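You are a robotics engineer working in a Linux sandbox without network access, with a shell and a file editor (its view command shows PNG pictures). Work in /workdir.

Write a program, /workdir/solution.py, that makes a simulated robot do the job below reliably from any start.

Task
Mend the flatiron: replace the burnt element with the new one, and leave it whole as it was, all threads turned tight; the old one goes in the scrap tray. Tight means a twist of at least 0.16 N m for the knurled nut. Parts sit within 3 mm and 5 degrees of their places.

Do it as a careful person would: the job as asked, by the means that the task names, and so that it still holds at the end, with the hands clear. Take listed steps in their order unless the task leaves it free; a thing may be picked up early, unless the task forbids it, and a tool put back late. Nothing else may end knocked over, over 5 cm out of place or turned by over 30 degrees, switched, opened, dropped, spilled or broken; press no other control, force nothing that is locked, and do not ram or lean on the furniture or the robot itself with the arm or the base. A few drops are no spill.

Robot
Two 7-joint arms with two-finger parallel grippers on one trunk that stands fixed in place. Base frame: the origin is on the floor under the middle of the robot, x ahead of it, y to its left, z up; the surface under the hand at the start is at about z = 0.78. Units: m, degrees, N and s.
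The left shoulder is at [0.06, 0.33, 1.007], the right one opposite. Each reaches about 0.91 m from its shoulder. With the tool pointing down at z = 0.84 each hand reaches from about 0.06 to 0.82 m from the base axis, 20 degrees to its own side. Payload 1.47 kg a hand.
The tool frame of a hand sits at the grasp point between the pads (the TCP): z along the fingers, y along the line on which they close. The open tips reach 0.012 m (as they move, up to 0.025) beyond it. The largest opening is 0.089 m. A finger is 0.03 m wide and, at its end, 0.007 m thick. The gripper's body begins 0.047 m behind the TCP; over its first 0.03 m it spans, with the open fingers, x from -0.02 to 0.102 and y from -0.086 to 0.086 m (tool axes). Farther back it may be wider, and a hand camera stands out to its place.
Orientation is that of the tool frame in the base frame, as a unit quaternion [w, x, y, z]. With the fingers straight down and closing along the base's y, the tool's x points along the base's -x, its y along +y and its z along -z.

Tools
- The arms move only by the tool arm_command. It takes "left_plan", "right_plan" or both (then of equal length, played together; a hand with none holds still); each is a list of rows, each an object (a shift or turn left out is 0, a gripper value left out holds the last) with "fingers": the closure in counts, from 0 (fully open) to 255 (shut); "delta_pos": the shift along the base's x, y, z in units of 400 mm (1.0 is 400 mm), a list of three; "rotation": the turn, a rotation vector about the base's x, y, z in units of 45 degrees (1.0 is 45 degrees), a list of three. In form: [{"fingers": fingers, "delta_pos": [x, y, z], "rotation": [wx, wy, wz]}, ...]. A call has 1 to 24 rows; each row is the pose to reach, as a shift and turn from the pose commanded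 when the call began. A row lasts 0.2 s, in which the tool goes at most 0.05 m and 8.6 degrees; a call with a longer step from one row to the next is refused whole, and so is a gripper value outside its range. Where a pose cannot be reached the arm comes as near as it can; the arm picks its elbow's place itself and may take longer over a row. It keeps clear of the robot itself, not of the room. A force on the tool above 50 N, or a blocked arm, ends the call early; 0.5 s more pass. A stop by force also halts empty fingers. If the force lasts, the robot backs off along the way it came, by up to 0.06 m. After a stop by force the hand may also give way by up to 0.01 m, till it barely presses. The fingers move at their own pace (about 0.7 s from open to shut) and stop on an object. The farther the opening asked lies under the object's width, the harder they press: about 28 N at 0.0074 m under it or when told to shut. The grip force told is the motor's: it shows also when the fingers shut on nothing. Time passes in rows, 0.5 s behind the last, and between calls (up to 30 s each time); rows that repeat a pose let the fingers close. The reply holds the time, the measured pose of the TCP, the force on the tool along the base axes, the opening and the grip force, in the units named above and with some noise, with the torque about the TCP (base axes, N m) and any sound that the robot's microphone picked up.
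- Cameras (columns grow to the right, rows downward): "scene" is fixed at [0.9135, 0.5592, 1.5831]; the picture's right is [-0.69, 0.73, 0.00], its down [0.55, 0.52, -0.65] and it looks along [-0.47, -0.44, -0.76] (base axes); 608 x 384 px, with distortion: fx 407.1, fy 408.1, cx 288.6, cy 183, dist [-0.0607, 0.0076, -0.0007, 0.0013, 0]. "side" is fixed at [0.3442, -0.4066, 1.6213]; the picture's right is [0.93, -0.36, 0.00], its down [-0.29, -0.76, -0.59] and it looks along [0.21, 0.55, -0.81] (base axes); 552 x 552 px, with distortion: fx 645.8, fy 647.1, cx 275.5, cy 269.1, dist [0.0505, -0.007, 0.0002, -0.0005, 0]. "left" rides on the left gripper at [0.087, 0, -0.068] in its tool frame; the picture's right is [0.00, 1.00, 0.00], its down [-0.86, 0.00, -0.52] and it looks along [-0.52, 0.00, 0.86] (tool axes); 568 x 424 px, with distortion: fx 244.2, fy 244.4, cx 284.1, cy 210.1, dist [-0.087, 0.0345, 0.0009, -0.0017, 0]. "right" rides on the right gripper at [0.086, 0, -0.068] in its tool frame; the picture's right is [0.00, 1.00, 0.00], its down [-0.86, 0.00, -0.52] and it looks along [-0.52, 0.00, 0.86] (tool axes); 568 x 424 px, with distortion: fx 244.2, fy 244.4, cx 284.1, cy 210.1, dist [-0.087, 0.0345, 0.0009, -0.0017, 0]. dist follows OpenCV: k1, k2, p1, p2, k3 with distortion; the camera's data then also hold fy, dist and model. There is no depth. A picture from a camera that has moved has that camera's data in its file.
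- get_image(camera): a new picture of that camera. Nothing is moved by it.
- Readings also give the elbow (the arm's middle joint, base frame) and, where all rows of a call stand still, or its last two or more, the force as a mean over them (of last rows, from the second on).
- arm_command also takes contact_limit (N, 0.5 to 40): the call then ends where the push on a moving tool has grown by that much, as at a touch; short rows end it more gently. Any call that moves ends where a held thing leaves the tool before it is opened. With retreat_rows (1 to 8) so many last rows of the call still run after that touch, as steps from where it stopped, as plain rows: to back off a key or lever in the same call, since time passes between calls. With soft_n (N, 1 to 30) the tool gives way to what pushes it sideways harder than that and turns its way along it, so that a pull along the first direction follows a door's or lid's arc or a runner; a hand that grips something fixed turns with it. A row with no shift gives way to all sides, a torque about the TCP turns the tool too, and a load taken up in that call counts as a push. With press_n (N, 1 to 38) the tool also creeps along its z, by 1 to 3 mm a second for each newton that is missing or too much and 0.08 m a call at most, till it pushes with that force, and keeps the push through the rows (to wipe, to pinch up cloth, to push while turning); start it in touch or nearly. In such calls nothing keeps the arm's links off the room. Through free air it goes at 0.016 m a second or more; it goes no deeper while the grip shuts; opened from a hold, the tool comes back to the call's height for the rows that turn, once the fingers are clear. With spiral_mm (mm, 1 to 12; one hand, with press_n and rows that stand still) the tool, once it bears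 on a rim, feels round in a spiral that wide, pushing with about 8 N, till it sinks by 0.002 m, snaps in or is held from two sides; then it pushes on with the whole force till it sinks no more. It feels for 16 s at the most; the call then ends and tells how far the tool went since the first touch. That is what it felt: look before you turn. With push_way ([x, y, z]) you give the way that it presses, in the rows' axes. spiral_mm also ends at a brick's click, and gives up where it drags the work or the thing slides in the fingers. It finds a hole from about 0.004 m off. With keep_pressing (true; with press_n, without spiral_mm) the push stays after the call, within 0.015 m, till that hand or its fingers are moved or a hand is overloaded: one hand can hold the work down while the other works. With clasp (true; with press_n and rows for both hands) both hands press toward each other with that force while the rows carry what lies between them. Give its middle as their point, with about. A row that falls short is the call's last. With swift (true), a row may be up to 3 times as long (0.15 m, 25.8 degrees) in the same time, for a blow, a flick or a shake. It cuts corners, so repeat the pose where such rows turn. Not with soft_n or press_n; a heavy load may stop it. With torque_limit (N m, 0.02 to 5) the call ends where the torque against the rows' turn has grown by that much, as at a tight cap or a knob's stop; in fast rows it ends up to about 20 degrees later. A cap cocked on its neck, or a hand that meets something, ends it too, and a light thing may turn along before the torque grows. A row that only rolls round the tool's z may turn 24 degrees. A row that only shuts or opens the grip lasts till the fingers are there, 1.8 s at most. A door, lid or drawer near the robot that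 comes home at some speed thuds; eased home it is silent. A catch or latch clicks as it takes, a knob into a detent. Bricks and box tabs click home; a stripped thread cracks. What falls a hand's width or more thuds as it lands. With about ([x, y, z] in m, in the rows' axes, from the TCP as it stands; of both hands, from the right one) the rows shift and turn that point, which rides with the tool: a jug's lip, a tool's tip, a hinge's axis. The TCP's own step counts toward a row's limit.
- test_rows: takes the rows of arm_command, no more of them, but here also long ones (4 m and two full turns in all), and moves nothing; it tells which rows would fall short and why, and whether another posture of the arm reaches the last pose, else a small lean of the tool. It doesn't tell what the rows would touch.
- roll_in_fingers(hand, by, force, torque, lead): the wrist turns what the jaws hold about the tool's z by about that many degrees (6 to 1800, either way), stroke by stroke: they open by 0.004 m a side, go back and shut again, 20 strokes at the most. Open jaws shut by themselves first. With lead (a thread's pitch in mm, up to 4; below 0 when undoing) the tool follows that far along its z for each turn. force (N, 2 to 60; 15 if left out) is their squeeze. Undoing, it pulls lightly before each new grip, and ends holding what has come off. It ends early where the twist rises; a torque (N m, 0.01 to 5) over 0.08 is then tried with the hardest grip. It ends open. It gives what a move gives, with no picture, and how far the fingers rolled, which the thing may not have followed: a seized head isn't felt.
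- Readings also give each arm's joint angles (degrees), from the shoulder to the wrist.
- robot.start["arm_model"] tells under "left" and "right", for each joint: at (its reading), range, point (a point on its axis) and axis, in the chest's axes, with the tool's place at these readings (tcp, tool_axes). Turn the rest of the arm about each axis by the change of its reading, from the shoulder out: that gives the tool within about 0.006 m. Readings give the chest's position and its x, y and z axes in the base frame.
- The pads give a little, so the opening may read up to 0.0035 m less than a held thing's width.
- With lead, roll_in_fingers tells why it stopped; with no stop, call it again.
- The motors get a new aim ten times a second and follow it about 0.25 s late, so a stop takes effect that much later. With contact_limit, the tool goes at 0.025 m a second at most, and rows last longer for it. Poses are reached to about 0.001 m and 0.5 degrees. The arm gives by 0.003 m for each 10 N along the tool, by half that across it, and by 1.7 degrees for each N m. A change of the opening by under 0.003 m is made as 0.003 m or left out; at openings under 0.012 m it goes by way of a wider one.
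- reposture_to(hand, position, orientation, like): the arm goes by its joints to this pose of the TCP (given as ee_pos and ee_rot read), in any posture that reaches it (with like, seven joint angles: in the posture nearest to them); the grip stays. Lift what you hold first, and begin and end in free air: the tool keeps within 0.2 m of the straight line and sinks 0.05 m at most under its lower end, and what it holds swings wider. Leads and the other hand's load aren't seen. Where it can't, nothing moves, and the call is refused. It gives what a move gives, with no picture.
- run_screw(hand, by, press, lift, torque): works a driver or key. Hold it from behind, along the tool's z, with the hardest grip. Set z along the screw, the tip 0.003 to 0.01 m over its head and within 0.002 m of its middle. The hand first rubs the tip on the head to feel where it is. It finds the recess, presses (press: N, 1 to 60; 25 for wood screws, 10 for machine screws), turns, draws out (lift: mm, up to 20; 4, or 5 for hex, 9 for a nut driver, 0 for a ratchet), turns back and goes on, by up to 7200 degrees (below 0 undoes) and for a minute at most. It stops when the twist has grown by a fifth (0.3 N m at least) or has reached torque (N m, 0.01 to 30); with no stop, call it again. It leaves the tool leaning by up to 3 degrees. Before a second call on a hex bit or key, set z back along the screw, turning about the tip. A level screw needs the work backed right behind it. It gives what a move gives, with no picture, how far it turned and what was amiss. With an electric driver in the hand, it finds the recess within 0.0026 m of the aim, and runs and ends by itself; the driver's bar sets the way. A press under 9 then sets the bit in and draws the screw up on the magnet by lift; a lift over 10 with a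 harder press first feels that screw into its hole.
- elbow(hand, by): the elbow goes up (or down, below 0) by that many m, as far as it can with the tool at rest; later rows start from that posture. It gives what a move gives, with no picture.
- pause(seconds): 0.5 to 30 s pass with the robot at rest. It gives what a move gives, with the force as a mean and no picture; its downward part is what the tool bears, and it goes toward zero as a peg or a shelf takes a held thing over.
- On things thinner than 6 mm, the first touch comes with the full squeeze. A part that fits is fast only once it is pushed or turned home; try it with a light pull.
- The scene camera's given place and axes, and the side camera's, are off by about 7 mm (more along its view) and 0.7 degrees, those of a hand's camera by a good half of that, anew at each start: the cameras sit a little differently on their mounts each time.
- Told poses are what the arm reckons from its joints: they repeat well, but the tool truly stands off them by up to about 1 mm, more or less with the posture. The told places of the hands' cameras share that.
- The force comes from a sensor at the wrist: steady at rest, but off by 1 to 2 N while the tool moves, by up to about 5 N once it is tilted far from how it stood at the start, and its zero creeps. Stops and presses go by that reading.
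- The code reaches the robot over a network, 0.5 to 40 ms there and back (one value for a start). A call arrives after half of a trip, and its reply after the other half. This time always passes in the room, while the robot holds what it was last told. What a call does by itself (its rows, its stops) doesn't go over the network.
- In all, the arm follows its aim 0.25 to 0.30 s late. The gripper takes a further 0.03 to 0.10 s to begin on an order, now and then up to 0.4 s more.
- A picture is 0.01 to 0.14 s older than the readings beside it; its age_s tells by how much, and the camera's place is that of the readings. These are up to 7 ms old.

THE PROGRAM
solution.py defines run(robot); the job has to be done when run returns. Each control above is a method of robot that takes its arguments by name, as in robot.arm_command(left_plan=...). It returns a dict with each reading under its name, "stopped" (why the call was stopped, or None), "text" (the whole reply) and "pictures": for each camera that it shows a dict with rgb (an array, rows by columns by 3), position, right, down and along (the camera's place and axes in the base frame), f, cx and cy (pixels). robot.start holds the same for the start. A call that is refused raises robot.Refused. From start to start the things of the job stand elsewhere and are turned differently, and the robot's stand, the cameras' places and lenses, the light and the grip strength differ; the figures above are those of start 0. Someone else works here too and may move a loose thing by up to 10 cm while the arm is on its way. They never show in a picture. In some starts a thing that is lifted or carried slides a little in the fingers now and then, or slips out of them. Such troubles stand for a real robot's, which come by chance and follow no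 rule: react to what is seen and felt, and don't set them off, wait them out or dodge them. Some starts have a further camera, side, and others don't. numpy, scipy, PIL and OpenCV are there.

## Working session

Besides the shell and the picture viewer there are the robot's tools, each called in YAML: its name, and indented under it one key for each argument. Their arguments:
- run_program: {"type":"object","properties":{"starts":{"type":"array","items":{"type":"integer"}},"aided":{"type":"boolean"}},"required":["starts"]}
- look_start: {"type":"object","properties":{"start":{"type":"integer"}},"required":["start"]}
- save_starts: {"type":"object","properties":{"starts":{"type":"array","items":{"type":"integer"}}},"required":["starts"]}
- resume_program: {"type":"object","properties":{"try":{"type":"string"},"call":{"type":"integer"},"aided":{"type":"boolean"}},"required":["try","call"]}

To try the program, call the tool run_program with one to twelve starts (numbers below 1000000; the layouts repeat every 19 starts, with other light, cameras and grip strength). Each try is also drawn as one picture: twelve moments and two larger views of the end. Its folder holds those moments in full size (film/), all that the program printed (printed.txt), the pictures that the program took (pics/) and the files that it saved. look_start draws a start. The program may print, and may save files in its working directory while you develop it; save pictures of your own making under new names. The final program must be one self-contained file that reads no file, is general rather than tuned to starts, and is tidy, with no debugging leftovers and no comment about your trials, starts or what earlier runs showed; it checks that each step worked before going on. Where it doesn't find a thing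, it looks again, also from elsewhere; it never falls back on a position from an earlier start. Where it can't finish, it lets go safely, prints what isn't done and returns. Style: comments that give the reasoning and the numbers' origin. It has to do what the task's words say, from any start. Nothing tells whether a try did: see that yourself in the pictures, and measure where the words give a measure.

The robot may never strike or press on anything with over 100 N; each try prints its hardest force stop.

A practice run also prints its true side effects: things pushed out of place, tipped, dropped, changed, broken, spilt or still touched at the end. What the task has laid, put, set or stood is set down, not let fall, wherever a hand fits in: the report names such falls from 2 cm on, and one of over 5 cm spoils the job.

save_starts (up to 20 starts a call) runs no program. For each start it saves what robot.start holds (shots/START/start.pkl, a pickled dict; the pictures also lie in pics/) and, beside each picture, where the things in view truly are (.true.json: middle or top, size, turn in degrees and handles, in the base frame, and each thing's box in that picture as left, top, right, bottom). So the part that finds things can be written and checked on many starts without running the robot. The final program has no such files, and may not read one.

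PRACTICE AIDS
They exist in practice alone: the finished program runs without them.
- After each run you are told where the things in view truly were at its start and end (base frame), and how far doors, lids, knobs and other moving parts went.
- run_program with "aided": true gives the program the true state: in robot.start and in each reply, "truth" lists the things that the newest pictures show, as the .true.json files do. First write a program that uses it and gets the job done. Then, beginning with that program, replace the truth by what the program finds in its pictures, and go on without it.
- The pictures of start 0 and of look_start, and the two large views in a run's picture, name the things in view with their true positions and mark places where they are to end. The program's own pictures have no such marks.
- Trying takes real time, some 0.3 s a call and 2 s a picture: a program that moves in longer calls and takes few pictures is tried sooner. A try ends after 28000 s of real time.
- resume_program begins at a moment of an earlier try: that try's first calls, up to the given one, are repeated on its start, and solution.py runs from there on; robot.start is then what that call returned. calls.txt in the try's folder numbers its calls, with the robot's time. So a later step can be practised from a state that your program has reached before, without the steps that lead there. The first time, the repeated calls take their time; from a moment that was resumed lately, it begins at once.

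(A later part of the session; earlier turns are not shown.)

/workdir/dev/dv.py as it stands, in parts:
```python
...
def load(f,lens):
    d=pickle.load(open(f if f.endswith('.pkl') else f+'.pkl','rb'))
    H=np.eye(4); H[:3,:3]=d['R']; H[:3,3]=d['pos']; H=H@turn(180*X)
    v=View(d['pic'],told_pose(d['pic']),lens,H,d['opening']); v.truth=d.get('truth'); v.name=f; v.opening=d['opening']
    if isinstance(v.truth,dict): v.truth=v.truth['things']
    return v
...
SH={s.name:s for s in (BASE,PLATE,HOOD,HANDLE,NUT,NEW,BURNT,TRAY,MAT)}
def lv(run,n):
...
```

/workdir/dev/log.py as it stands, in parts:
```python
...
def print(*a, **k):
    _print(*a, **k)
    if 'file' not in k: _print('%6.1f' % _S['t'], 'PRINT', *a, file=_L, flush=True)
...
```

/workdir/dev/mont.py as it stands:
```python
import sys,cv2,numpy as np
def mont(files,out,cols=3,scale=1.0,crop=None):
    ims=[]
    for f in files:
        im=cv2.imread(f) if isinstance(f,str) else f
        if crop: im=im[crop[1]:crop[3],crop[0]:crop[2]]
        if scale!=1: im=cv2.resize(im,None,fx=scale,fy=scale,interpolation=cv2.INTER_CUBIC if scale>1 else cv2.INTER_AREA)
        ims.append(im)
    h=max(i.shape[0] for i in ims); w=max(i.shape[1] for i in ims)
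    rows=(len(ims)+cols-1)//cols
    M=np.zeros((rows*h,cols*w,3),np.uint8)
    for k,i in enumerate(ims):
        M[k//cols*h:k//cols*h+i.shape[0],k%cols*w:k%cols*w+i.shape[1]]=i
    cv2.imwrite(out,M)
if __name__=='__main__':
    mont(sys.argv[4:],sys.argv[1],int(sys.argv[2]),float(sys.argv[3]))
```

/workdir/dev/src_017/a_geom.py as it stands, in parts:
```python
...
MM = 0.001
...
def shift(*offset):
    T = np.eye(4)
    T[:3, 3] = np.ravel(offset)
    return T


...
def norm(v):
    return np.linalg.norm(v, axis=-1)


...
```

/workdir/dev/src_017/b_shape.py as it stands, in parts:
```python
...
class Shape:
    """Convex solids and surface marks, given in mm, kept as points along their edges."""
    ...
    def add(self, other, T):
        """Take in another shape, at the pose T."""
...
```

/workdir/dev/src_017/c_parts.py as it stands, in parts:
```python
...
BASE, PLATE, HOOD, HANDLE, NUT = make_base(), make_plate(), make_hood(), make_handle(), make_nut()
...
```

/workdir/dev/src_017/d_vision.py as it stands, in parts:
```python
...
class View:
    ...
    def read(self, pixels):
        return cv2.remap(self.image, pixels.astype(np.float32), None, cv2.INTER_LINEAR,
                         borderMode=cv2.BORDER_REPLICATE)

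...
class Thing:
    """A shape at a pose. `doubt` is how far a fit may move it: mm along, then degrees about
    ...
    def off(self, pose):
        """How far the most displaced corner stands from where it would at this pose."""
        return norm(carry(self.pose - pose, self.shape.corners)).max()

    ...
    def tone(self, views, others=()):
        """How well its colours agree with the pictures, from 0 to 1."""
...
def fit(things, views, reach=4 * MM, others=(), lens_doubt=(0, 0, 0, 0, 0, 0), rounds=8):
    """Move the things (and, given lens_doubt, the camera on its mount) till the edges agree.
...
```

```bash
cd /workdir; cat dev/log.py dev/lg.sh dev/sm.sh dev/dv.py dev/ed.py dev/sc.py; ls
```

```text
# ======== development logging (not part of the final program) ========
import pickle, time, traceback
np.set_printoptions(suppress=True, precision=2, linewidth=220)
_L = open('log.txt', 'w'); _S = {'t': 0, 'n': 0, 'truth': [], 'd': 0, 'job': None}
def _log(*a): print('%6.1f' % _S['t'], '  ' * _S['d'], *a, file=_L, flush=True)
def _ps(T):
    e = Rotation.from_matrix(T[:3, :3]).as_euler('ZYX', degrees=True)
    return '(%.1f %.1f %.1f | %.1f %.1f %.1f)' % (*(T[:3, 3] * 1000), *e)
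_print = print
def print(*a, **k):
    _print(*a, **k)
    if 'file' not in k: _print('%6.1f' % _S['t'], 'PRINT', *a, file=_L, flush=True)
_note = Hand.note
def note(self, r):
    _S['t'] = r['time_s']; self.reply = r
    if r.get('truth') is not None: _S['truth'] = r['truth']['things'] if isinstance(r['truth'], dict) else r['truth']
    aim = getattr(self, 'aim', np.eye(4))
    try: return _note(self, r)
    finally:
        s = self.side
        if not r.get('pictures') or s not in r['pictures']:
            _log('  .', _ps(self.pose), 'lag', ((self.pose - aim)[:3, 3] * 1000).round(1), 'F', np.array(r[s + '_force']), 'tz', self.twist, 'op %.1f' % (self.opening * 1000), r[s + '_grasp_force'],
                 'q', np.array(r[s + '_joint angles']).round().astype(int)[[0, 2, 6]], (self.stopped or '')[:110].replace('(left hand)', ''),
                 *[l for l in r.get('text', '').split('\n') if 'sound' in l or 'heard' in l or 'short' in l])
Hand.note = note
_look = Hand.look
def look(self):
    robot, before, got = self.robot, self.pose, []
    class Spy:
        pause = staticmethod(robot.pause)
        def get_image(_, **k): got.append(robot.get_image(**k)); return got[0]
    self.robot = Spy(); v = _look(self); self.robot = robot; r = got[0]; _S['n'] += 1; v.n = _S['n']
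    if r.get('truth') is not None: _S['truth'] = r['truth']['things'] if isinstance(r['truth'], dict) else r['truth']
    pic = dict(r['pictures'][self.side]); pic['rgb'] = cv2.imencode('.png', pic['rgb'])[1]
    j = _S['job']
    pickle.dump({'pic': pic, 'hand': v.hand, 'told': v.told, 'opening': self.opening, 'truth': _S['truth'], 'lens': self.lens.error, 't': _S['t'],
                 'iron': j.iron.pose, 'stack': [(p.shape.name, p.seat.copy()) for p in j.stack], 'aside': [(p.shape.name, p.pose) for p in j.aside],
                 'held': j.held and (j.held.shape.name, j.hold)}, open('v%03d.pkl' % v.n, 'wb'))
    _log('look', v.n); return v
Hand.look = look
_NAMES = {'iron': ('flatiron base', 9.5, 59), 'hood': ('chrome hood', 9.5, 20), 'handle': ('red flatiron handle', -9.5, 35), 'nut': ('knurled nut', 0, 6),
          'pressure plate': ('plate', 17.5, 10), 'new element': ('new element', 8.5, 8), 'burnt element': ('burnt', 8.5, 8), 'scrap tray': ('scrap tray', 0, 11), 'mat': ('mat', 0, 2)}
def _err(t):
    n, x, z = _NAMES[t.shape.name]; c = carry(t.pose, [x * MM, 0, z * MM])
    T = sorted([u for u in _S['truth'] if n in u['name'] and 'centre' in u], key=lambda u: norm(c - u['centre']))
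    return 'ERR %s yaw %.1f tilt %s' % (((c - T[0]['centre']) * 1000).round(1), wrap(yaw_of(t.pose) - T[0]['yaw']), T[0].get('tilt')) if T else ''
_best = best_fit
def best_fit(shape, guesses, doubt, views, others=(), reach=4 * MM):
    t = _best(shape, guesses, doubt, views, others, reach)
    _log('FIT', t.shape.name, [v.n for v in views], 'g%d score %.2f tone %.2f seen %d' % (len(guesses), t.score, t.tone(views, others), t.seen), _ps(t.pose), _err(t)); return t
def _wrap(name, after=None):
    f = getattr(Job, name)
    def g(self, *a, **k):
        _S['job'] = self
        _log(name.upper(), *[x.shape.name for x in a[:1] if isinstance(x, Thing)]); _S['d'] += 1; c = time.process_time()
        try:
            r = f(self, *a, **k)
            if after: _log('=>', after(self, r), 'cpu %.1f' % (time.process_time() - c))
            return r
        finally: _S['d'] -= 1
    setattr(Job, name, g)
for _n in 'hunt find grasp release pick park mount transfer unscrew fasten withdraw'.split(): _wrap(_n)
_wrap('calibrate', lambda j, r: 'lens %s iron %s %.2f %.2f %s' % (_ps(j.hand.lens.error), _ps(j.iron.pose), j.iron.score, j.mat.score, _err(j.iron)))
_wrap('measure_hold', lambda j, r: 'hold - nominal ' + _ps(j.held.grip @ j.hold))
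_wrap('plan', lambda j, r: 'front %.3f left %.3f ' % (j.table.front, j.table.left) + ' '.join(_ps(p.spot) for p in j.nuts + j.covers))
for _n in 'screw_on tighten draw_in lay'.split(): _wrap(_n, lambda j, r: r)
_run = run
def run(robot):
    try: _run(robot)
    except Exception: _log(traceback.format_exc()); _print(traceback.format_exc()[-300:])
    _print('end t', _S['t'], 'pictures', _S['n'])
#!/bin/bash
# lg.sh run t0 t1 : compact log lines
awk -v a=$2 -v b=$3 '$1>=a && $1<=b' /workdir/runs/$1/log.txt | sed -E 's/ +/ /g; s/stopped in row ([0-9]+) : the (force|torque|held).*/STOP\1 \2/; s/\[ /[/g; s/ q \[[^]]*\]//' | cut -c1-${4:-150}
#!/bin/bash
# sm.sh run... : per-run summary of mounts (tries), troubles, hunts
for r in "$@"; do echo "== $r: $(tail -1 /workdir/runs/$r/log.txt | cut -c1-7)s"
awk '/MOUNT/{if(f)printf "%s:%d ",nm,n; f=1;n=-1;nm=$3} /MEASURE_HOLD/{if(f)n++} /RELEASE|PRINT/{if(f)printf "%s:%d ",nm,n; f=0} END{print ""}' /workdir/runs/$r/log.txt
grep -E "PRINT|HUNT|Error|sound|heard|short" /workdir/runs/$r/log.txt | sed -E 's/ +/ /g; s/\. \(.*\]//' | cut -c1-150 | head -12
grep -E "tz" /workdir/runs/$r/log.txt > /dev/null; awk '/TIGHTEN/{f=1;s=""} f&&/ tz /{for(i=1;i<NF;i++)if($i=="tz")s=s" "$(i+1)} f&&/=>/{print "tz" s; f=0}' /workdir/runs/$r/log.txt | cut -c1-170
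done
import pickle,glob,json,time,sys,os
sys.path.insert(0,'/workdir/dev')
for _f in sorted(glob.glob('/workdir/src/[a-g]_*.py')): exec(compile(open(_f).read(),_f,'exec'))
from mont import mont
np.set_printoptions(suppress=True,precision=3,linewidth=200)
def load(f,lens):
    d=pickle.load(open(f if f.endswith('.pkl') else f+'.pkl','rb'))
    H=np.eye(4); H[:3,:3]=d['R']; H[:3,3]=d['pos']; H=H@turn(180*X)
    v=View(d['pic'],told_pose(d['pic']),lens,H,d['opening']); v.truth=d.get('truth'); v.name=f; v.opening=d['opening']
    if isinstance(v.truth,dict): v.truth=v.truth['things']
    return v
def tr(v,name):
    T=v.truth if hasattr(v,'truth') else v
    return [t for t in T if t['name']==name]
def ps(T):
    e=Rotation.from_matrix(T[:3,:3]).as_euler('ZYX',degrees=True)
    return '(%.2f %.2f %.2f | %.2f %.2f %.2f)'%(*(T[:3,3]*1000),*e)
def draw(v,things,sc=3,others=(),crop=True,pad=20):
    im=cv2.resize(v.image.astype(np.uint8)[...,::-1].copy(),None,fx=sc,fy=sc,interpolation=cv2.INTER_CUBIC); allp=[]
    for t in things:
        p,a,o,k,w=t.edges(v,[*things,*others])
        if not len(p): continue
        off,wd,cl,g=match_edges(v,p,a,o,k,0.4*MM); uv=v.project(p); allp.append(uv)
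        for u,d,c in zip(uv,off,cl):
            col=(0,255,0) if abs(d)<0.5 and c>0.3 else (0,255,255) if abs(d)<1.2 and c>0.3 else (0,0,255)
            cv2.circle(im,tuple(np.round(((u+0.5)*sc-0.5)*16).astype(int)),18,col,-1,cv2.LINE_AA,4)
    if crop and allp:
        a=np.concatenate(allp); lo=np.maximum(a.min(0)-pad,0).astype(int)*sc; hi=(a.max(0)+pad).astype(int)*sc
        im=im[lo[1]:hi[1],lo[0]:hi[0]]
    return im
def ortho(v,T,x0,x1,y0,y1,z,res,grid=10):
    # part frame, mm. cols: x, rows: -y
    xs=np.arange(x0,x1,res); ys=np.arange(y1,y0,-res); Xg,Yg=np.meshgrid(xs,ys)
    P=carry(T,np.stack([Xg,Yg,np.full_like(Xg,z)],-1)*MM)
    im=cv2.remap(v.image,v.project(P).astype(np.float32),None,cv2.INTER_CUBIC).clip(0,255).astype(np.uint8)[...,::-1].copy()
    if grid:
        for x in np.arange(np.ceil(x0/grid)*grid,x1,grid):
            for y in np.arange(np.ceil(y0/grid)*grid,y1,grid):
                cv2.circle(im,(int(round((x-x0)/res)),int(round((y1-y)/res))),3 if x%50==0 and y%50==0 else 1,(255,128,0),-1)
    return im
SH={s.name:s for s in (BASE,PLATE,HOOD,HANDLE,NUT,NEW,BURNT,TRAY,MAT)}
def lv(run,n):
    d=pickle.load(open('/workdir/runs/%s/v%03d.pkl'%(run,n),'rb')); p=dict(d['pic']); p['rgb']=cv2.imdecode(p['rgb'],1)
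    lens=Lens(); lens.error=d['lens']; v=View(p,told_pose(p),lens,d['hand'],d['opening']); v.d=d; v.truth=d['truth']; v.n=n
    if 'told' in d: v.told=d['told']
    sh=Shape('iron').add(BASE,np.eye(4)); names=[n for n,_ in d['stack']]
    for n_,seat in d['stack'][names.index('hood') if 'hood' in names else 0:]: sh.add(SH[n_],seat)
    v.iron=Thing(sh,d['iron'],(3,3,.2,0,0,2)); v.aside=[Thing(SH[n_],T,(3,3,.5,.5,.5,3)) for n_,T in d['aside'] if not(d['held'] and n_==d['held'][0] and n_!='nut')]
    v.held=d['held'] and Thing(SH[d['held'][0]],d['hand']@d['held'][1],(3,.5,3,.7,4,1))
    return v
def sub(f,a,b):
    f='/workdir/src/'+f if '/' not in f else f
    s=open(f).read(); assert s.count(a)>=1,(f,a); open(f,'w').write(s.replace(a,b,1))
import re,sys,glob,collections,numpy as np
R=collections.defaultdict(list); W=collections.defaultdict(list)
for f in sum([glob.glob('runs/%s*/log.txt'%a) for a in sys.argv[1:]],[]):
    for l in open(f):
        m=re.search(r'^ *([\d.]+) +FIT ([a-z ]+) \[([\d, ]+)\] g(\d) score ([\d.]+) tone ([\d.]+) seen (\d+) \((\S+) (\S+) (\S+) .*ERR \[(.*)\] yaw (\S+)',l)
        if not m or float(m[1])<30: continue
        e=np.array(m[11].split(),float); k=m[2]; s=float(m[5]); z=float(m[10]); tag='%s@%s:%s'%(f.split('/')[1][4:].replace('start',''),m[3],m[5])
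        if k=='iron': k+=str(int(m[7])//100)
        elif z>870: k+=' held'
        yw=abs(float(m[12])); yw=0 if 'nut' in k else min(yw,180-yw) if k in('scrap tray','mat') else yw
        if np.linalg.norm(e)<3.5 and yw<3: R[k].append((s,tag))
        elif np.linalg.norm(e[:2])>6 or yw>6: W[k].append((s,tag+'/%.0f,%.0f'%(np.linalg.norm(e),yw)))
for k in sorted({*R,*W}):
    print(k,len(R[k]),'median %.2f'%np.median([s for s,_ in R[k]] or [0]),'low',[t for _,t in sorted(R[k])[:2]],'| wrong',len(W[k]),[t for _,t in sorted(W[k])[::-1][:3]])
build.sh
dev
pics
runs
shots
solution.py
src
start0
v
```

```bash
cd /workdir; ls runs 2>/dev/null | tail -30; ls -d */ ; nproc; free -g
```

```text
013_start13
014_start10
015_start2
015_start5
015_start6
015_start7
016_start2
016_start5
016_start6
016_start7
017_start11
017_start2
017_start3
017_start4
017_start5
017_start6
017_start8
017_start9
018_start190
018_start191
018_start197
018_start200
018_start202
018_start203
018_start204
018_start205
018_start206
018_start207
018_start208
018_start211
dev/
pics/
runs/
shots/
src/
start0/
v/
2
               total        used        free      shared  buff/cache   available
Mem:               3           0           3           0           0           3
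Swap:              0           0           0
```

```bash
cd /workdir; grep -nE "PRINT|TRANSFER|HUNT|left the tool" runs/018_start190/log.txt | cut -c1-160 | head -40; ls runs/018_start190 | head -20; tail -5 runs/018_start190/calls.txt | cut -c1-200
```

```text
44:  68.3  TRANSFER nut
99: 163.7  TRANSFER nut
156: 255.6  TRANSFER handle
193: 288.9  TRANSFER hood
235: 331.7  TRANSFER pressure plate
276: 376.3  TRANSFER burnt element
329: 444.7  TRANSFER new element
384: 507.2  TRANSFER pressure plate
435: 551.1  TRANSFER hood
485: 596.5  TRANSFER handle
536: 635.8    TRANSFER nut
558: 655.5          . (472.4 329.8 950.4 | -90.3 0.1 0.1) lag [-0.2  0.1  0.9] F [ 0.5 -0.2  0.1] tz 0.01 op 0.0 20.7 q [  1  -1 -90] stopped in row 4 : the hel
559: 655.5 PRINT nut: it slipped out of the fingers
593: 683.7 PRINT nut: the fingers did not get round it
618: 702.7 PRINT nut: the fingers did not get round it
643: 723.5 PRINT nut: the fingers did not get round it
668: 745.6 PRINT nut: the fingers did not get round it
692: 765.7 PRINT nut: the fingers did not get round it
717: 787.7 PRINT nut: the fingers did not get round it
741: 809.4 PRINT nut: the fingers did not get round it
765: 830.1 PRINT nut: the fingers did not get round it
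766: 830.1 PRINT Stopped: the nut could not be put in its place. Not done: screwing a nut on, screwing a nut on.
calls.txt
film
film.png
log.txt
pics
printed.txt
solution.py
v001.pkl
v002.pkl
v003.pkl
v004.pkl
v005.pkl
v006.pkl
v007.pkl
v008.pkl
v009.pkl
v010.pkl
v011.pkl
v012.pkl
v013.pkl
448 830.1 s arm_command
449 831.1 s arm_command
450 832.3 s arm_command
451 833.2 s arm_command
452 834.8 s reposture_to
```

```bash
cd /workdir; python3 dev/sc.py 017 018 | cut -c1-330
```

```text
burnt element 18 median 0.64 low ['8@28:0.54', '207@39:0.55'] | wrong 0 []
burnt element held 18 median 0.66 low ['4@26:0.58', '207@37:0.59'] | wrong 0 []
handle 76 median 0.67 low ['203@17:0.60', '11@45:0.61'] | wrong 0 []
handle held 55 median 0.63 low ['8@47:0.49', '8@46:0.51'] | wrong 0 []
hood 262 median 0.45 low ['203@107:0.36', '203@95:0.36'] | wrong 2 ['6@49:0.11/37,1', '6@49:0.09/36,0']
hood held 59 median 0.60 low ['207@19:0.45', '197@19:0.49'] | wrong 0 []
iron0 4 median 0.79 low ['211@39:0.62', '5@36:0.77'] | wrong 0 []
iron1 45 median 0.57 low ['207@40:0.40', '207@40:0.40'] | wrong 0 []
iron14 10 median 0.51 low ['200@3, 4, 5:0.40', '200@8, 9, 10:0.41'] | wrong 1 ['6@3, 4, 5:0.42/19,180']
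iron15 12 median 0.51 low ['207@3, 4, 5:0.43', '203@3, 4, 5:0.47'] | wrong 0 []
iron2 72 median 0.68 low ['207@73:0.49', '207@65:0.56'] | wrong 0 []
iron3 63 median 0.67 low ['207@15:0.53', '207@71:0.53'] | wrong 0 []
iron4 249 median 0.62 low ['8@56:0.37', '207@24:0.40'] | wrong 0 []
iron7 0 median 0.00 low [] | wrong 1 ['200@11, 12:0.46/7,1']
iron8 0 median 0.00 low [] | wrong 1 ['200@6, 7:0.48/7,0']
iron9 1 median 0.57 low ['207@25, 26:0.57'] | wrong 0 []
mat 0 median 0.00 low [] | wrong 1 ['200@11, 12:0.67/8,0']
new element 60 median 0.76 low ['211@1, 2:0.43', '207@1, 2:0.45'] | wrong 0 []
new element held 36 median 0.58 low ['207@43:0.47', '9@32:0.47'] | wrong 0 []
nut 160 median 0.74 low ['203@14:0.66', '203@14:0.66'] | wrong 0 []
nut held 117 median 0.76 low ['8@56:0.53', '207@13:0.54'] | wrong 1 ['190@52:0.07/168,0']
pressure plate 77 median 0.80 low ['207@29:0.38', '207@30:0.38'] | wrong 0 []
pressure plate held 54 median 0.75 low ['207@48:0.59', '207@47:0.63'] | wrong 0 []
scrap tray 31 median 0.70 low ['8@1, 2:0.52', '4@1, 2:0.55'] | wrong 10 ['5@27:0.75/7,0', '5@24:0.74/7,0', '202@1, 2:0.72/7,0']
```

```bash
cd /workdir; dev/lg.sh 018_start190 635 705 170; sed -n '335,352p' runs/018_start190/calls.txt; python3 - <<'P'
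exec(open('/workdir/dev/dv.py').read())
ims=[]
for n in (53,54,55,56,57,58):
    try: v=lv('018_start190',n)
    except Exception as e: print(n,e); continue
    ims.append(v.image.astype(np.uint8)[...,::-1])
im=np.vstack([np.hstack(ims[:3]),np.hstack(ims[3:6])]); cv2.imwrite('v/a.png',im)
P
```

```text
 635.8 . (539.1 180.3 950.0 | -91.9 -0.1 -0.1) lag [-0.1 0.5 -0. ] F [0.3 -0.3 0. ] tz 0.01 op 55.2 0.0 
 635.8 look 48
 635.8 FIT iron [48] g1 score 0.72 tone 0.59 seen 378 (539.0 179.7 783.8 | -91.7 0.0 0.0) ERR [-0.3 -0.7 -0.2] yaw -0.7 tilt 0
 635.8 FASTEN nut
 635.8 TRANSFER nut
 635.8 RELEASE
 635.8 FIND iron
 637.6 . (539.1 180.3 950.0 | -91.9 -0.1 -0.1) lag [-0.1 0.5 -0. ] F [0.4 -0.7 0.1] tz 0.01 op 55.2 0.1 
 637.6 look 49
 637.6 FIT iron [49] g1 score 0.72 tone 0.55 seen 378 (539.0 179.8 783.8 | -91.7 0.0 0.0) ERR [-0.3 -0.7 -0.2] yaw -0.7 tilt 0
 637.6 FIND nut
 639.4 . (539.3 180.6 985.2 | -91.9 -0.1 -0.1) lag [0.1 0.8 0.2] F [0.7 -0.1 0.2] tz 0.01 op 55.2 0.0 
 640.5 . (472.3 329.9 984.7 | -90.2 -0.1 0.2) lag [-0.2 0.3 -0.3] F [0.4 0.1 0.1] tz 0.02 op 55.2 0.1 
 641.7 . (472.2 329.7 949.9 | -90.3 0.2 -0.0) lag [-0.3 0.1 -0.1] F [0.4 -0.4 0. ] tz 0.02 op 55.2 0.1 
 642.7 . (472.3 329.7 950.0 | -90.3 0.1 0.1) lag [-0.2 0.1 -0. ] F [0.5 -0.1 0.2] tz 0.02 op 55.2 0.0 
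 642.7 look 50
 642.7 FIT nut [50] g1 score 0.77 tone 0.89 seen 86 (472.6 329.7 780.1 | -90.2 -0.0 0.0) ERR [-0.4 -0.3 0.1] yaw 165.8 tilt 0
 642.7 FIT nut [50] g1 score 0.77 tone 0.89 seen 86 (472.6 329.7 780.0 | -90.2 0.0 0.0) ERR [-0.4 -0.3 0. ] yaw 165.8 tilt 0
 642.7 DRAW_IN nut
 642.7 => False cpu 0.0
 642.7 PICK nut
 642.7 GRASP nut
 648.7 . (472.9 329.5 832.2 | -90.3 0.2 -0.0) lag [0.3 -0.2 0.1] F [0.5 -0.1 0.1] tz 0.01 op 55.2 0.2 
 650.5 . (472.8 329.8 807.3 | -90.3 0.2 -0.0) lag [0.2 0.1 -0.2] F [0.6 -0.2 0.4] tz 0.02 op 55.2 0.0 
 651.9 . (472.8 329.8 807.2 | -90.3 0.2 -0.0) lag [0.2 0.1 -0.3] F [0.5 -0.2 0.3] tz 0.02 op 26.0 28.1 
 654.0 . (472.6 329.7 837.9 | -90.3 0.1 0.1) lag [0. -0. 0.4] F [0.2 -0.2 -0.4] tz 0.0 op 26.0 28.0 
 655.5 . (472.4 329.8 950.4 | -90.3 0.1 0.1) lag [-0.2 0.1 0.9] F [0.5 -0.2 0.1] tz 0.01 op 0.0 20.7 STOP4 held
 655.5 PRINT nut: it slipped out of the fingers
 655.5 RELEASE
 656.8 . (472.5 329.7 950.1 | -90.3 0.1 0.1) lag [0.1 -0.1 -0.3] F [0.4 -0.3 0.1] tz 0.01 op 55.2 0.0 
 656.8 RELEASE
 656.8 FIND iron
 657.8 . (472.8 329.7 985.3 | -90.3 0.1 0.1) lag [0.4 -0.1 0.3] F [0.8 0.2 -0.3] tz 0.02 op 55.2 0.1 
 659.8 . (539.2 180.4 984.5 | -91.6 -0.0 -0.2) lag [0.2 0.6 -0.5] F [0.4 -0.3 -0.1] tz 0.01 op 55.2 0.0 
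 661.7 . (539.2 180.5 950.7 | -91.6 -0.0 -0.2) lag [0.2 0.7 0.7] F [0.5 -0.4 0. ] tz 0.01 op 55.2 0.1 
 662.8 . (539.2 180.5 950.6 | -91.8 -0.0 -0.2) lag [0.2 0.7 0.6] F [0.3 -0.3 0. ] tz 0.02 op 55.2 0.0 
 662.8 look 51
 662.8 FIT iron [51] g1 score 0.72 tone 0.55 seen 378 (539.1 179.7 783.8 | -91.7 0.0 0.0) ERR [-0.1 -0.7 -0.2] yaw -0.7 tilt 0
 662.8 FIND nut
 664.5 . (539.3 179.3 985.9 | -91.8 -0.0 -0.2) lag [0.3 -0.5 0.9] F [0.8 -0.3 0. ] tz 0.01 op 55.2 0.0 
 665.8 . (472.0 330.3 984.9 | -90.2 0.1 0.1) lag [-0.4 0.5 -0.1] F [0.1 -0.4 0.3] tz 0.01 op 55.2 0.2 
 667.0 . (472.4 329.9 949.7 | -90.3 0.2 -0.0) lag [0. 0.1 -0.3] F [0.6 -0.2 0.2] tz 0.01 op 55.2 0.0 
 668.0 . (472.4 329.9 950.0 | -90.3 0.2 -0.0) lag [0. 0.1 -0. ] F [0.5 -0.1 -0.3] tz 0.01 op 55.2 0.0 
 668.0 look 52
 668.0 FIT nut [52] g1 score 0.07 tone 0.30 seen 86 (473.7 330.2 922.9 | -90.3 0.1 0.1) ERR [-84.3 44.2 138.9] yaw 119.7 tilt 0
 668.0 FIT nut [52] g4 score 0.74 tone 0.86 seen 80 (557.7 284.8 785.8 | -90.3 1.8 1.5) ERR [-0.4 -1.4 1.8] yaw 119.7 tilt 0
 668.0 FIT nut [52] g1 score 0.73 tone 0.86 seen 80 (558.1 284.9 783.9 | -90.3 0.0 0.0) ERR [0.1 -1.1 -0.1] yaw 119.7 tilt 0
 670.6 . (472.0 329.8 985.2 | -90.3 0.2 -0.0) lag [-0.4 0. 0.2] F [0.8 -0.4 0. ] tz 0.01 op 55.2 0.0 
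 672.5 . (557.8 285.8 985.3 | -90.3 0.2 -0.0) lag [-0.3 0.9 0.3] F [0.5 -0.3 0.2] tz 0.01 op 55.2 0.0 
 674.5 . (558.1 285.2 950.1 | -90.4 0.2 -0.0) lag [-0. 0.3 0.1] F [0.5 -0.5 -0.1] tz 0.01 op 55.2 0.1 
 675.5 . (558.2 285.3 950.1 | -90.3 0.2 -0.0) lag [0.1 0.4 0.1] F [0.7 0. -0.1] tz 0.01 op 55.2 0.0 
 675.5 look 53
 675.5 FIT nut [53] g1 score 0.82 tone 0.79 seen 49 (558.5 284.8 783.9 | -90.3 0.0 -0.0) ERR [0.5 -1.2 -0.1] yaw 119.7 tilt 0
 675.5 FIT nut [53] g1 score 0.82 tone 0.79 seen 49 (558.6 284.8 783.9 | -90.3 0.0 0.0) ERR [0.6 -1.2 -0.1] yaw 119.7 tilt 0
 675.5 DRAW_IN nut
 675.5 => False cpu 0.0
 675.5 PICK nut
 677.0 . (558.2 285.3 950.1 | -90.3 0.2 -0.0) lag [-0.4 0.5 0.1] F [0.9 -0.2 -0.1] tz 0.01 op 55.2 0.1 
 677.0 GRASP nut
 682.4 . (558.5 285.0 831.2 | -90.3 0.2 -0.0) lag [-0.1 0.2 -0. ] F [0.7 -0.2 0.1] tz 0.02 op 55.2 0.1 
 683.7 . (558.9 284.3 821.4 | -90.4 -0.2 0.0) lag [0.3 -0.5 10. ] F [0.3 -0.3 0.3] tz 0.01 op 55.2 0.1 STOP4 force
 683.7 PRINT nut: the fingers did not get round it
 683.7 RELEASE
 684.7 . (558.2 284.8 851.8 | -90.3 0.2 -0.0) lag [-0.7 0.5 0.4] F [0.7 -0.2 0.3] tz 0.01 op 55.2 0.1 
 686.1 . (558.7 284.7 950.5 | -90.3 0.2 -0.0) lag [-0.2 0.4 0.5] F [0.3 0. 0. ] tz 0.01 op 55.2 0.0 
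 686.1 FIND iron
 687.0 . (558.2 284.5 985.9 | -90.3 0.2 -0.0) lag [-0.7 0.2 0.9] F [0.7 -0.2 -0.3] tz 0.01 op 55.2 0.1 
 688.9 . (539.0 180.5 984.6 | -91.5 -0.1 -0.1) lag [-0.1 0.8 -0.4] F [0.8 -0.1 0. ] tz 0.0 op 55.2 0.1 
 690.8 . (539.5 179.9 949.9 | -91.5 -0.0 -0.2) lag [0.4 0.2 -0.1] F [0.7 0. -0.2] tz 0.01 op 55.2 0.1 
 691.9 . (539.6 179.9 949.9 | -91.5 -0.1 -0.1) lag [0.5 0.2 -0.1] F [0.8 -0.1 0. ] tz 0.0 op 55.2 0.1 
 691.9 look 54
 691.9 FIT iron [54] g1 score 0.71 tone 0.58 seen 380 (538.9 179.8 783.7 | -91.7 0.0 0.0) ERR [-0.3 -0.7 -0.3] yaw -0.7 tilt 0
 691.9 FIND nut
 693.4 . (539.1 179.4 985.4 | -91.5 -0.2 0.0) lag [-0. -0.3 0.4] F [0.7 -0.2 -0.1] tz 0.01 op 55.2 0.0 
 695.2 . (558.4 285.0 985.2 | -25.2 -0.0 -0.2) lag [-0.2 0.2 0.2] F [0.9 -0.2 0. ] tz 0.01 op 55.2 0.0 
 696.4 . (558.3 284.9 950.6 | -25.3 -0.0 -0.1) lag [-0.3 0.1 0.6] F [0.4 -0.3 0.1] tz 0.01 op 55.2 0.1 
 697.4 . (558.2 284.8 950.6 | -25.3 -0.0 -0.1) lag [-0.4 0. 0.6] F [0.5 -0.3 -0.1] tz 0.01 op 55.2 0.1 
 697.4 look 55
 697.4 FIT nut [55] g1 score 0.75 tone 0.87 seen 87 (558.1 284.2 784.0 | -25.3 0.1 0.1) ERR [0.1 -1.8 -0. ] yaw -175.3 tilt 0
 697.4 FIT nut [55] g1 score 0.74 tone 0.87 seen 87 (558.0 284.2 783.9 | -25.3 0.0 0.0) ERR [0. -1.8 -0.1] yaw -175.3 tilt 0
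 697.4 DRAW_IN nut
 697.4 => False cpu 0.0
 697.4 PICK nut
 698.8 . (558.2 284.8 950.6 | -25.3 -0.0 -0.1) lag [0.2 0.6 0.6] F [0.5 -0.4 0. ] tz 0.01 op 55.2 0.0 
 698.8 GRASP nut
 702.7 . (558.5 284.4 878.2 | -25.3 -0.1 -0.2) lag [0.5 0.2 47. ] F [0.2 0.2 0.7] tz -0.01 op 55.2 0.4 STOP17 force
 702.7 PRINT nut: the fingers did not get round it
 702.7 RELEASE
 703.6 . (558.0 284.5 908.3 | -25.3 -0.0 -0.1) lag [-0.5 0.1 0.1] F [0.6 -0.3 -0.2] tz 0.0 op 55.2 0.0 
 704.8 . (558.1 284.3 950.0 | -25.3 -0.0 -0.1) lag [-0.4 -0.1 -0. ] F [0.7 -0.3 -0.1] tz 0.01 op 55.2 0.1 
 704.8 FIND iron
335 656.8 s arm_command
336 657.8 s arm_command
337 659.8 s reposture_to
338 661.7 s arm_command
339 662.8 s pause
340 662.8 s get_image
341 664.5 s arm_command
342 665.8 s reposture_to
343 667.0 s arm_command
344 668.0 s pause
345 668.0 s get_image
346 670.6 s arm_command
347 672.5 s reposture_to
348 674.5 s arm_command
349 675.5 s pause
350 675.6 s get_image
351 677.0 s arm_command
352 682.4 s arm_command
```

View /workdir/v/a.png

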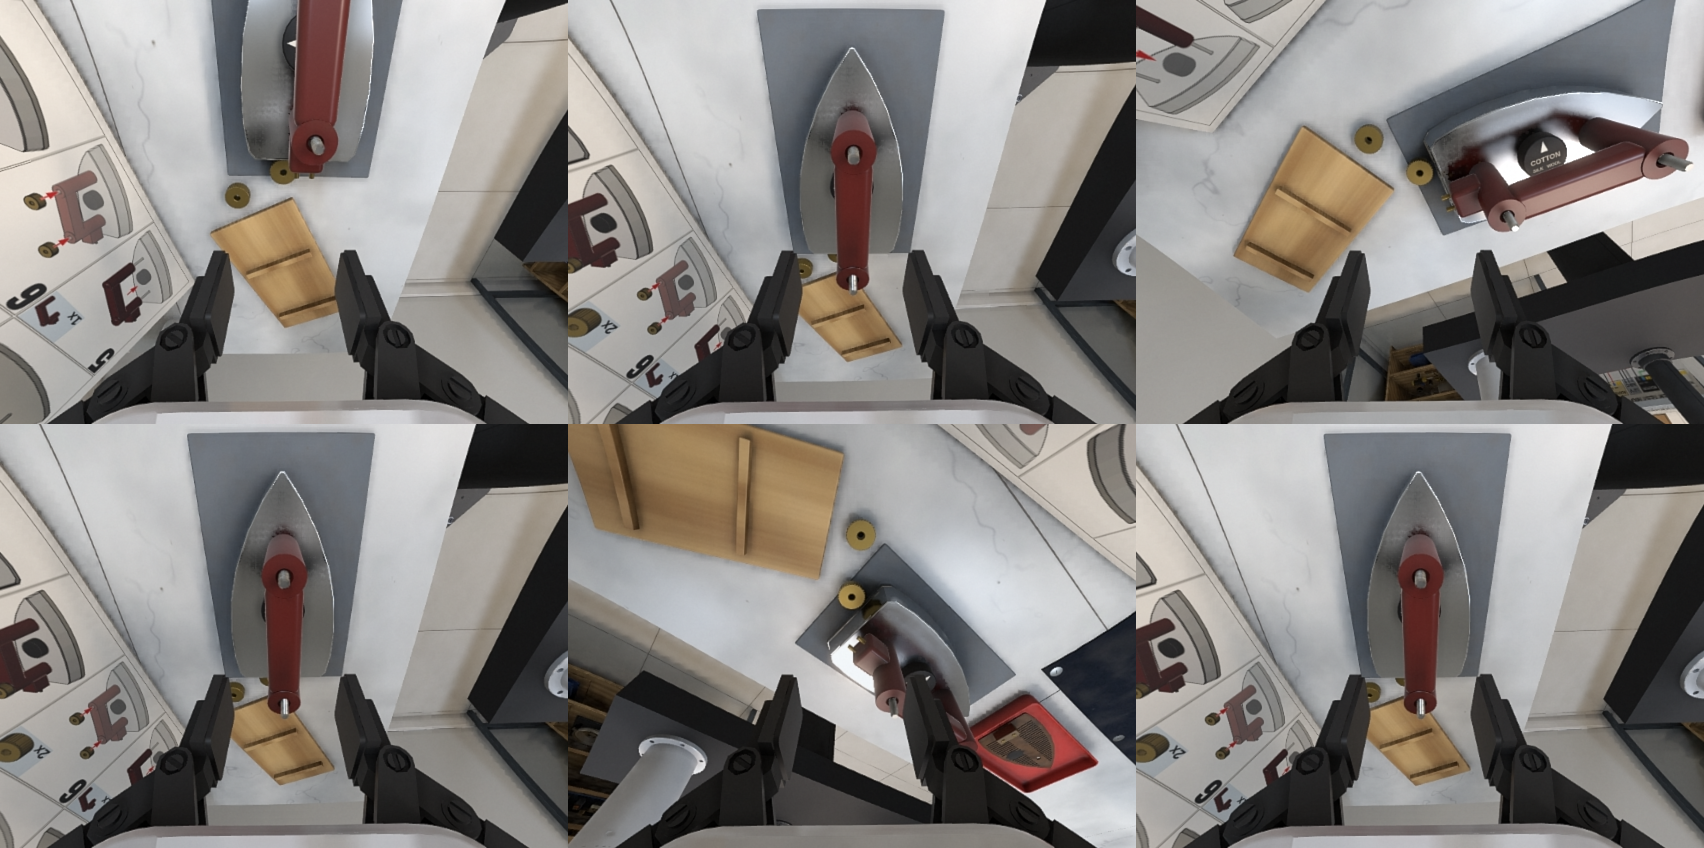

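```bash
cd /workdir; for r in runs/01[5678]_*; do n=$(grep -n "slipped out" $r/log.txt | head -1 | cut -d: -f1); [ -n "$n" ] && { echo "== $r"; sed -n "$((n-4)),$((n))p" $r/log.txt | sed -E 's/ +/ /g; s/ q \[[^]]*\]//' | cut -c1-130;  awk -v n=$n 'NR>n' $r/log.txt | grep -E "FIT (nut|handle|hood|press|new|burnt)" | head -3 | sed -E 's/ +/ /g'| cut -c1-150; }; done
```

```text
== runs/016_start6
 232.3 . (690.5 89.4 931.5 | 138.9 0.3 0.0) lag [ 0.2 0.2 -0.2] F [0.4 0.8 0. ] tz 0.0 op 26.0 27.7 
 233.8 . (690.2 88.7 949.1 | 138.9 0.3 0.0) lag [-0.1 -0.5 -0.4] F [0.1 0.3 0. ] tz 0.0 op 26.0 28.3 
 233.8 LAY nut
 236.7 . (715.3 259.1 933.5 | 60.8 -0.1 0.1) lag [ 40.3 -250.9 -16. ] F [2.8 0.4 0. ] tz 0.04 op 0.0 22.3 stopped : the held thing
 236.7 PRINT nut: it slipped out of the fingers
 240.0 FIT nut [14] g1 score 0.18 tone 0.03 seen 87 (719.7 260.6 905.9 | 60.8 -0.0 0.1) ERR [-24.3 -30.4 125.9] yaw -69.2 tilt 0
 240.0 FIT nut [14] g4 score 0.73 tone 0.66 seen 87 (809.8 287.3 779.6 | 60.8 0.3 0.9) ERR [-0.1 -0.7 -0.4] yaw 23.8 tilt 0
 244.2 FIT nut [15] g1 score 0.77 tone 0.83 seen 89 (810.5 287.4 779.5 | 60.8 0.3 0.9) ERR [ 0.6 -0.6 -0.5] yaw 23.8 tilt 0
== runs/017_start6
 300.9 GRASP handle
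 304.8 . (695.2 139.5 891.3 | -100.7 -0.1 -0.1) lag [-0. -0.4 -0.6] F [0.3 0.1 0.7] tz 0.0 op 54.7 0.1 
 306.1 . (695.1 139.5 891.4 | -100.7 -0.1 -0.1) lag [-0.1 -0.4 -0.5] F [ 0.1 -0.1 0.6] tz 0.0 op 24.0 27.8 
 308.7 . (695.3 140.0 945.9 | -100.7 -0.1 0.1) lag [ 0.1 0.1 -50.1] F [0.2 0.1 0.9] tz -0.02 op 0.0 22.7 stopped in row 11 : the h
 308.7 PRINT handle: it slipped out of the fingers
 312.2 FIT handle [22] g1 score 0.61 tone 0.54 seen 217 (695.6 138.8 818.2 | -100.5 0.0 -0.1) ERR [0.4 0.1 0.2] yaw -0.5 tilt 0
 325.8 FIT handle [23] g1 score 0.64 tone 0.37 seen 210 (614.6 157.4 922.7 | -99.9 0.2 -0.2) ERR [ 0.4 -0.3 0.7] yaw 0.1 tilt 0
 340.7 FIT handle [24] g1 score 0.62 tone 0.69 seen 230 (615.5 157.8 780.5 | -100.0 -0.0 0.1) ERR [0.1 0.2 0.5] yaw -0.0 tilt 0
== runs/018_start190
 650.5 . (472.8 329.8 807.3 | -90.3 0.2 -0.0) lag [ 0.2 0.1 -0.2] F [ 0.6 -0.2 0.4] tz 0.02 op 55.2 0.0 
 651.9 . (472.8 329.8 807.2 | -90.3 0.2 -0.0) lag [ 0.2 0.1 -0.3] F [ 0.5 -0.2 0.3] tz 0.02 op 26.0 28.1 
 654.0 . (472.6 329.7 837.9 | -90.3 0.1 0.1) lag [ 0. -0. 0.4] F [ 0.2 -0.2 -0.4] tz 0.0 op 26.0 28.0 
 655.5 . (472.4 329.8 950.4 | -90.3 0.1 0.1) lag [-0.2 0.1 0.9] F [ 0.5 -0.2 0.1] tz 0.01 op 0.0 20.7 stopped in row 4 : the held 
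 655.5 PRINT nut: it slipped out of the fingers
 668.0 FIT nut [52] g1 score 0.07 tone 0.30 seen 86 (473.7 330.2 922.9 | -90.3 0.1 0.1) ERR [-84.3 44.2 138.9] yaw 119.7 tilt 0
 668.0 FIT nut [52] g4 score 0.74 tone 0.86 seen 80 (557.7 284.8 785.8 | -90.3 1.8 1.5) ERR [-0.4 -1.4 1.8] yaw 119.7 tilt 0
 668.0 FIT nut [52] g1 score 0.73 tone 0.86 seen 80 (558.1 284.9 783.9 | -90.3 0.0 0.0) ERR [ 0.1 -1.1 -0.1] yaw 119.7 tilt 0
== runs/018_start202
 127.4 . (592.0 209.1 921.0 | 147.1 0.1 0.2) lag [ 0.4 -0.1 0.2] F [-0.1 -0.4 0.2] tz 0.03 op 26.0 27.7 
 131.1 . (591.5 208.8 920.8 | -173.2 0.2 0.1) lag [-0.1 -0.4 0. ] F [ 0. -0.2 0.2] tz 0.0 op 32.8 0.2 
 134.8 . (591.9 209.3 921.7 | 147.2 0.1 0.2) lag [0.3 0.1 0.1] F [ 0.2 -0.3 0.4] tz 0.0 op 26.0 27.2 
 136.6 . (591.7 209.3 932.3 | 147.0 -0.0 0.3) lag [0.1 0.1 0.7] F [ 0.4 -0.3 0.1] tz 0.0 op 0.0 22.2 stopped in row 7 : the held t
 136.6 PRINT nut: it slipped out of the fingers
 171.4 FIT nut [11] g1 score 0.75 tone 0.44 seen 73 (660.2 300.4 922.4 | -89.7 -1.1 0.1) ERR [0.2 0.5 0.4] yaw 157.3 tilt 0
 186.8 FIT nut [12] g1 score 0.77 tone 0.83 seen 86 (660.0 298.8 780.9 | -90.0 0.1 0.1) ERR [ 0. -0.2 0.9] yaw 158.0 tilt 0
 186.8 FIT nut [12] g1 score 0.76 tone 0.83 seen 86 (660.0 299.2 780.0 | -90.0 0.0 0.0) ERR [0. 0.2 0. ] yaw 158.0 tilt 0
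== runs/018_start205
 262.3 GRASP handle
 265.4 . (662.2 90.5 891.8 | -80.3 -0.0 0.2) lag [ 0.2 0.1 -0.1] F [0.1 0.1 0.1] tz 0.0 op 54.7 0.0 
 266.7 . (662.1 90.5 891.9 | -80.3 -0.0 0.2) lag [0.1 0.1 0. ] F [-0.4 0. -0.1] tz 0.0 op 24.0 27.7 
 268.5 . (662.0 90.5 924.5 | -80.3 -0.0 0.3) lag [ -0. 0.1 -71.5] F [ 0. -0.1 -0.1] tz 0.0 op 0.0 22.9 stopped in row 7 : the held
 268.5 PRINT handle: it slipped out of the fingers
 272.7 FIT handle [16] g1 score 0.68 tone 0.62 seen 217 (662.3 89.1 818.3 | -81.1 0.0 0.1) ERR [0.8 1.4 0.3] yaw -0.1 tilt 0
 286.3 FIT handle [17] g1 score 0.68 tone 0.49 seen 215 (569.9 8.1 921.8 | -80.0 -0.1 0.0) ERR [0.3 1.5 0.8] yaw -0.0 tilt 0
 300.8 FIT handle [18] g1 score 0.68 tone 0.79 seen 230 (570.4 7.6 780.4 | -80.0 0.0 0.1) ERR [0.7 0.9 0.4] yaw 0.0 tilt 0
== runs/018_start207
 397.6 . (681.5 261.7 853.3 | -78.1 -0.0 0.2) lag [-0.3 -0.2 0.1] F [-0.1 0.1 0.2] tz -0.01 op 54.4 0.1 
 399.4 . (681.4 261.9 828.7 | -78.6 -0.0 0.2) lag [-0.5 -0. -0.3] F [ 0. -0.1 0. ] tz -0.01 op 54.4 0.0 
 400.8 . (681.4 261.9 828.7 | -78.6 -0.0 0.2) lag [-0.5 -0. -0.3] F [-0.1 -0.1 -0.1] tz 0.09 op 13.1 28.0 
 402.4 . (682.5 262.0 858.5 | -78.6 -0.0 0.2) lag [ 0.6 0.1 -68.6] F [-0.3 -0.3 0.1] tz -0.02 op 0.0 22.7 stopped in row 7 : the h
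 402.4 PRINT pressure plate: it slipped out of the fingers
 406.1 FIT pressure plate [28] g1 score 0.39 tone 0.86 seen 134 (681.3 258.9 794.5 | -78.1 0.0 -0.0) ERR [-0.1 -1.2 -0.5] yaw 0.9 tilt 0
 406.1 FIT pressure plate [28] g1 score 0.26 tone 0.60 seen 132 (682.5 261.7 824.0 | -79.4 -0.0 0.2) ERR [ 0.7 1.5 29. ] yaw -0.4 tilt 0
 406.1 FIT pressure plate [28] g2 score 0.41 tone 0.88 seen 143 (682.8 260.7 811.4 | -79.5 -1.6 3.2) ERR [ 0.4 0.7 16.8] yaw -0.4 tilt 0
== runs/018_start208
 469.3 . (664.4 479.9 850.9 | 112.2 -5.4 -0.1) lag [-0.6 0.8 0.4] F [-0.4 0.7 0. ] tz 0.0 op 54.8 0.1 
 471.1 . (665.1 478.7 825.9 | 112.1 -5.3 -0.0) lag [ 0.1 -0.4 0.3] F [-0.2 0. -0.2] tz 0.0 op 54.8 0.0 
 472.5 . (665.1 479.3 826.1 | 112.2 -5.7 0.1) lag [0.1 0.2 0.5] F [-0.5 0.4 1.3] tz 0.01 op 34.0 27.8 
 473.9 . (665.1 478.9 845.8 | 112.1 -5.6 -0.1) lag [ 0.1 -0.2 -9.8] F [0. 0. 0.2] tz 0.0 op 0.0 22.2 stopped in row 5 : the held t
 473.9 PRINT new element: it slipped out of the fingers
 493.5 FIT new element [32] g1 score 0.84 tone 0.79 seen 240 (633.6 556.1 795.8 | 111.9 -0.6 -0.0) ERR [ 0.5 -0.1 -0.1] yaw -0.1 tilt 0
 517.2 FIT new element [33] g1 score 0.62 tone 0.76 seen 180 (605.6 239.6 933.9 | -102.7 0.5 0.0) ERR [-0.3 1.3 -0.2] yaw 0.3 tilt 1
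 524.0 FIT new element [34] g1 score 0.65 tone 0.77 seen 175 (604.2 239.8 897.0 | -103.2 -0.1 0.0) ERR [ 0.3 0.5 -0. ] yaw -0.2 tilt 0
```

```bash
cd /workdir; cat > dev/t11.py <<'P'
# seat hypothesis: present vs absent
exec(open('/workdir/dev/dv.py').read())
import collections
SEAT={'burnt element':8,'new element':8,'pressure plate':10.5,'hood':8,'handle':34}
R=collections.defaultdict(list)
for run in sys.argv[1:]:
    done=set()
    for f in sorted(glob.glob('runs/%s/v*.pkl'%run)):
        n=int(f[-7:-4]); d=pickle.load(open(f,'rb'))
        if d['held'] or d['t']<70 or norm((d['hand']-d['iron'])[:2,3])>0.02 or d['hand'][2,3]>0.96: continue
        names=[a for a,_ in d['stack']]; key=tuple(names)
        if key in done or 'nut' in names: continue
        done.add(key); v=lv(run,n)
        def test(name,below):
            sh=Shape('iron').add(BASE,np.eye(4))
            for b in below[below.index('hood') if 'hood' in below else 0:]: sh.add(SH[b],shift(0,0,SEAT[b]*MM))
            iron=Thing(sh,d['iron']); seat=d['iron']@shift(0,0,SEAT[name]*MM)
            t=fit([Thing(SH[name],seat,(1,1,.5,.5,.5,1))],[v],2*MM,[iron]); return t.score,t.tone([v],[iron]),t.off(seat)/MM
        if names: R[names[-1],'present on',names[0] if len(names)==2 else ''].append(test(names[-1],names[:-1]))
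        for nxt in {0:['burnt element','new element'],1:['pressure plate'],2:['hood'],3:['handle'],4:[]}[len(names)]:
            R[nxt,'absent',names[0] if len(names)==1 else ''].append(test(nxt,names))
for k in sorted(R):
    a=np.array(R[k]); m=a[:,0]*(0.5+a[:,1]); print(k,len(a),'score %.2f..%.2f tone %.2f..%.2f merit %.2f..%.2f off %.1f..%.1f'%(a[:,0].min(),a[:,0].max(),a[:,1].min(),a[:,1].max(),m.min(),m.max(),a[:,2].min(),a[:,2].max()))
P
time python3 dev/t11.py $(ls runs | grep -E "^01[78]")
```

```text
('burnt element', 'absent', '') 18 score 0.01..0.05 tone 0.16..0.25 merit 0.01..0.04 off 0.1..0.8
('burnt element', 'present on', '') 18 score 0.39..0.76 tone 0.34..0.92 merit 0.33..1.05 off 0.3..1.4
('handle', 'absent', '') 37 score 0.05..0.68 tone 0.03..0.62 merit 0.03..0.76 off 0.2..1.8
('handle', 'present on', '') 37 score 0.53..0.74 tone 0.35..0.67 merit 0.52..0.81 off 0.3..1.2
('hood', 'absent', '') 36 score 0.31..0.46 tone 0.68..0.97 merit 0.46..0.65 off 0.5..2.6
('hood', 'present on', '') 37 score 0.51..0.77 tone 0.00..0.66 merit 0.25..0.81 off 0.3..1.5
('new element', 'absent', '') 18 score 0.01..0.05 tone 0.51..0.69 merit 0.01..0.06 off 0.1..0.8
('new element', 'present on', '') 18 score 0.78..0.89 tone 0.78..0.89 merit 1.06..1.24 off 0.6..1.4
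('pressure plate', 'absent', 'burnt element') 18 score 0.26..0.43 tone 0.02..0.86 merit 0.16..0.35 off 1.0..2.2
('pressure plate', 'absent', 'new element') 18 score 0.06..0.10 tone 0.18..0.53 merit 0.05..0.09 off 0.4..1.5
('pressure plate', 'present on', 'burnt element') 18 score 0.26..0.38 tone 0.88..0.96 merit 0.37..0.55 off 1.0..2.8
('pressure plate', 'present on', 'new element') 18 score 0.64..0.83 tone 0.78..0.95 merit 0.88..1.21 off 0.4..1.2
real	0m16.959s
user	0m15.640s
sys	0m1.152s
```

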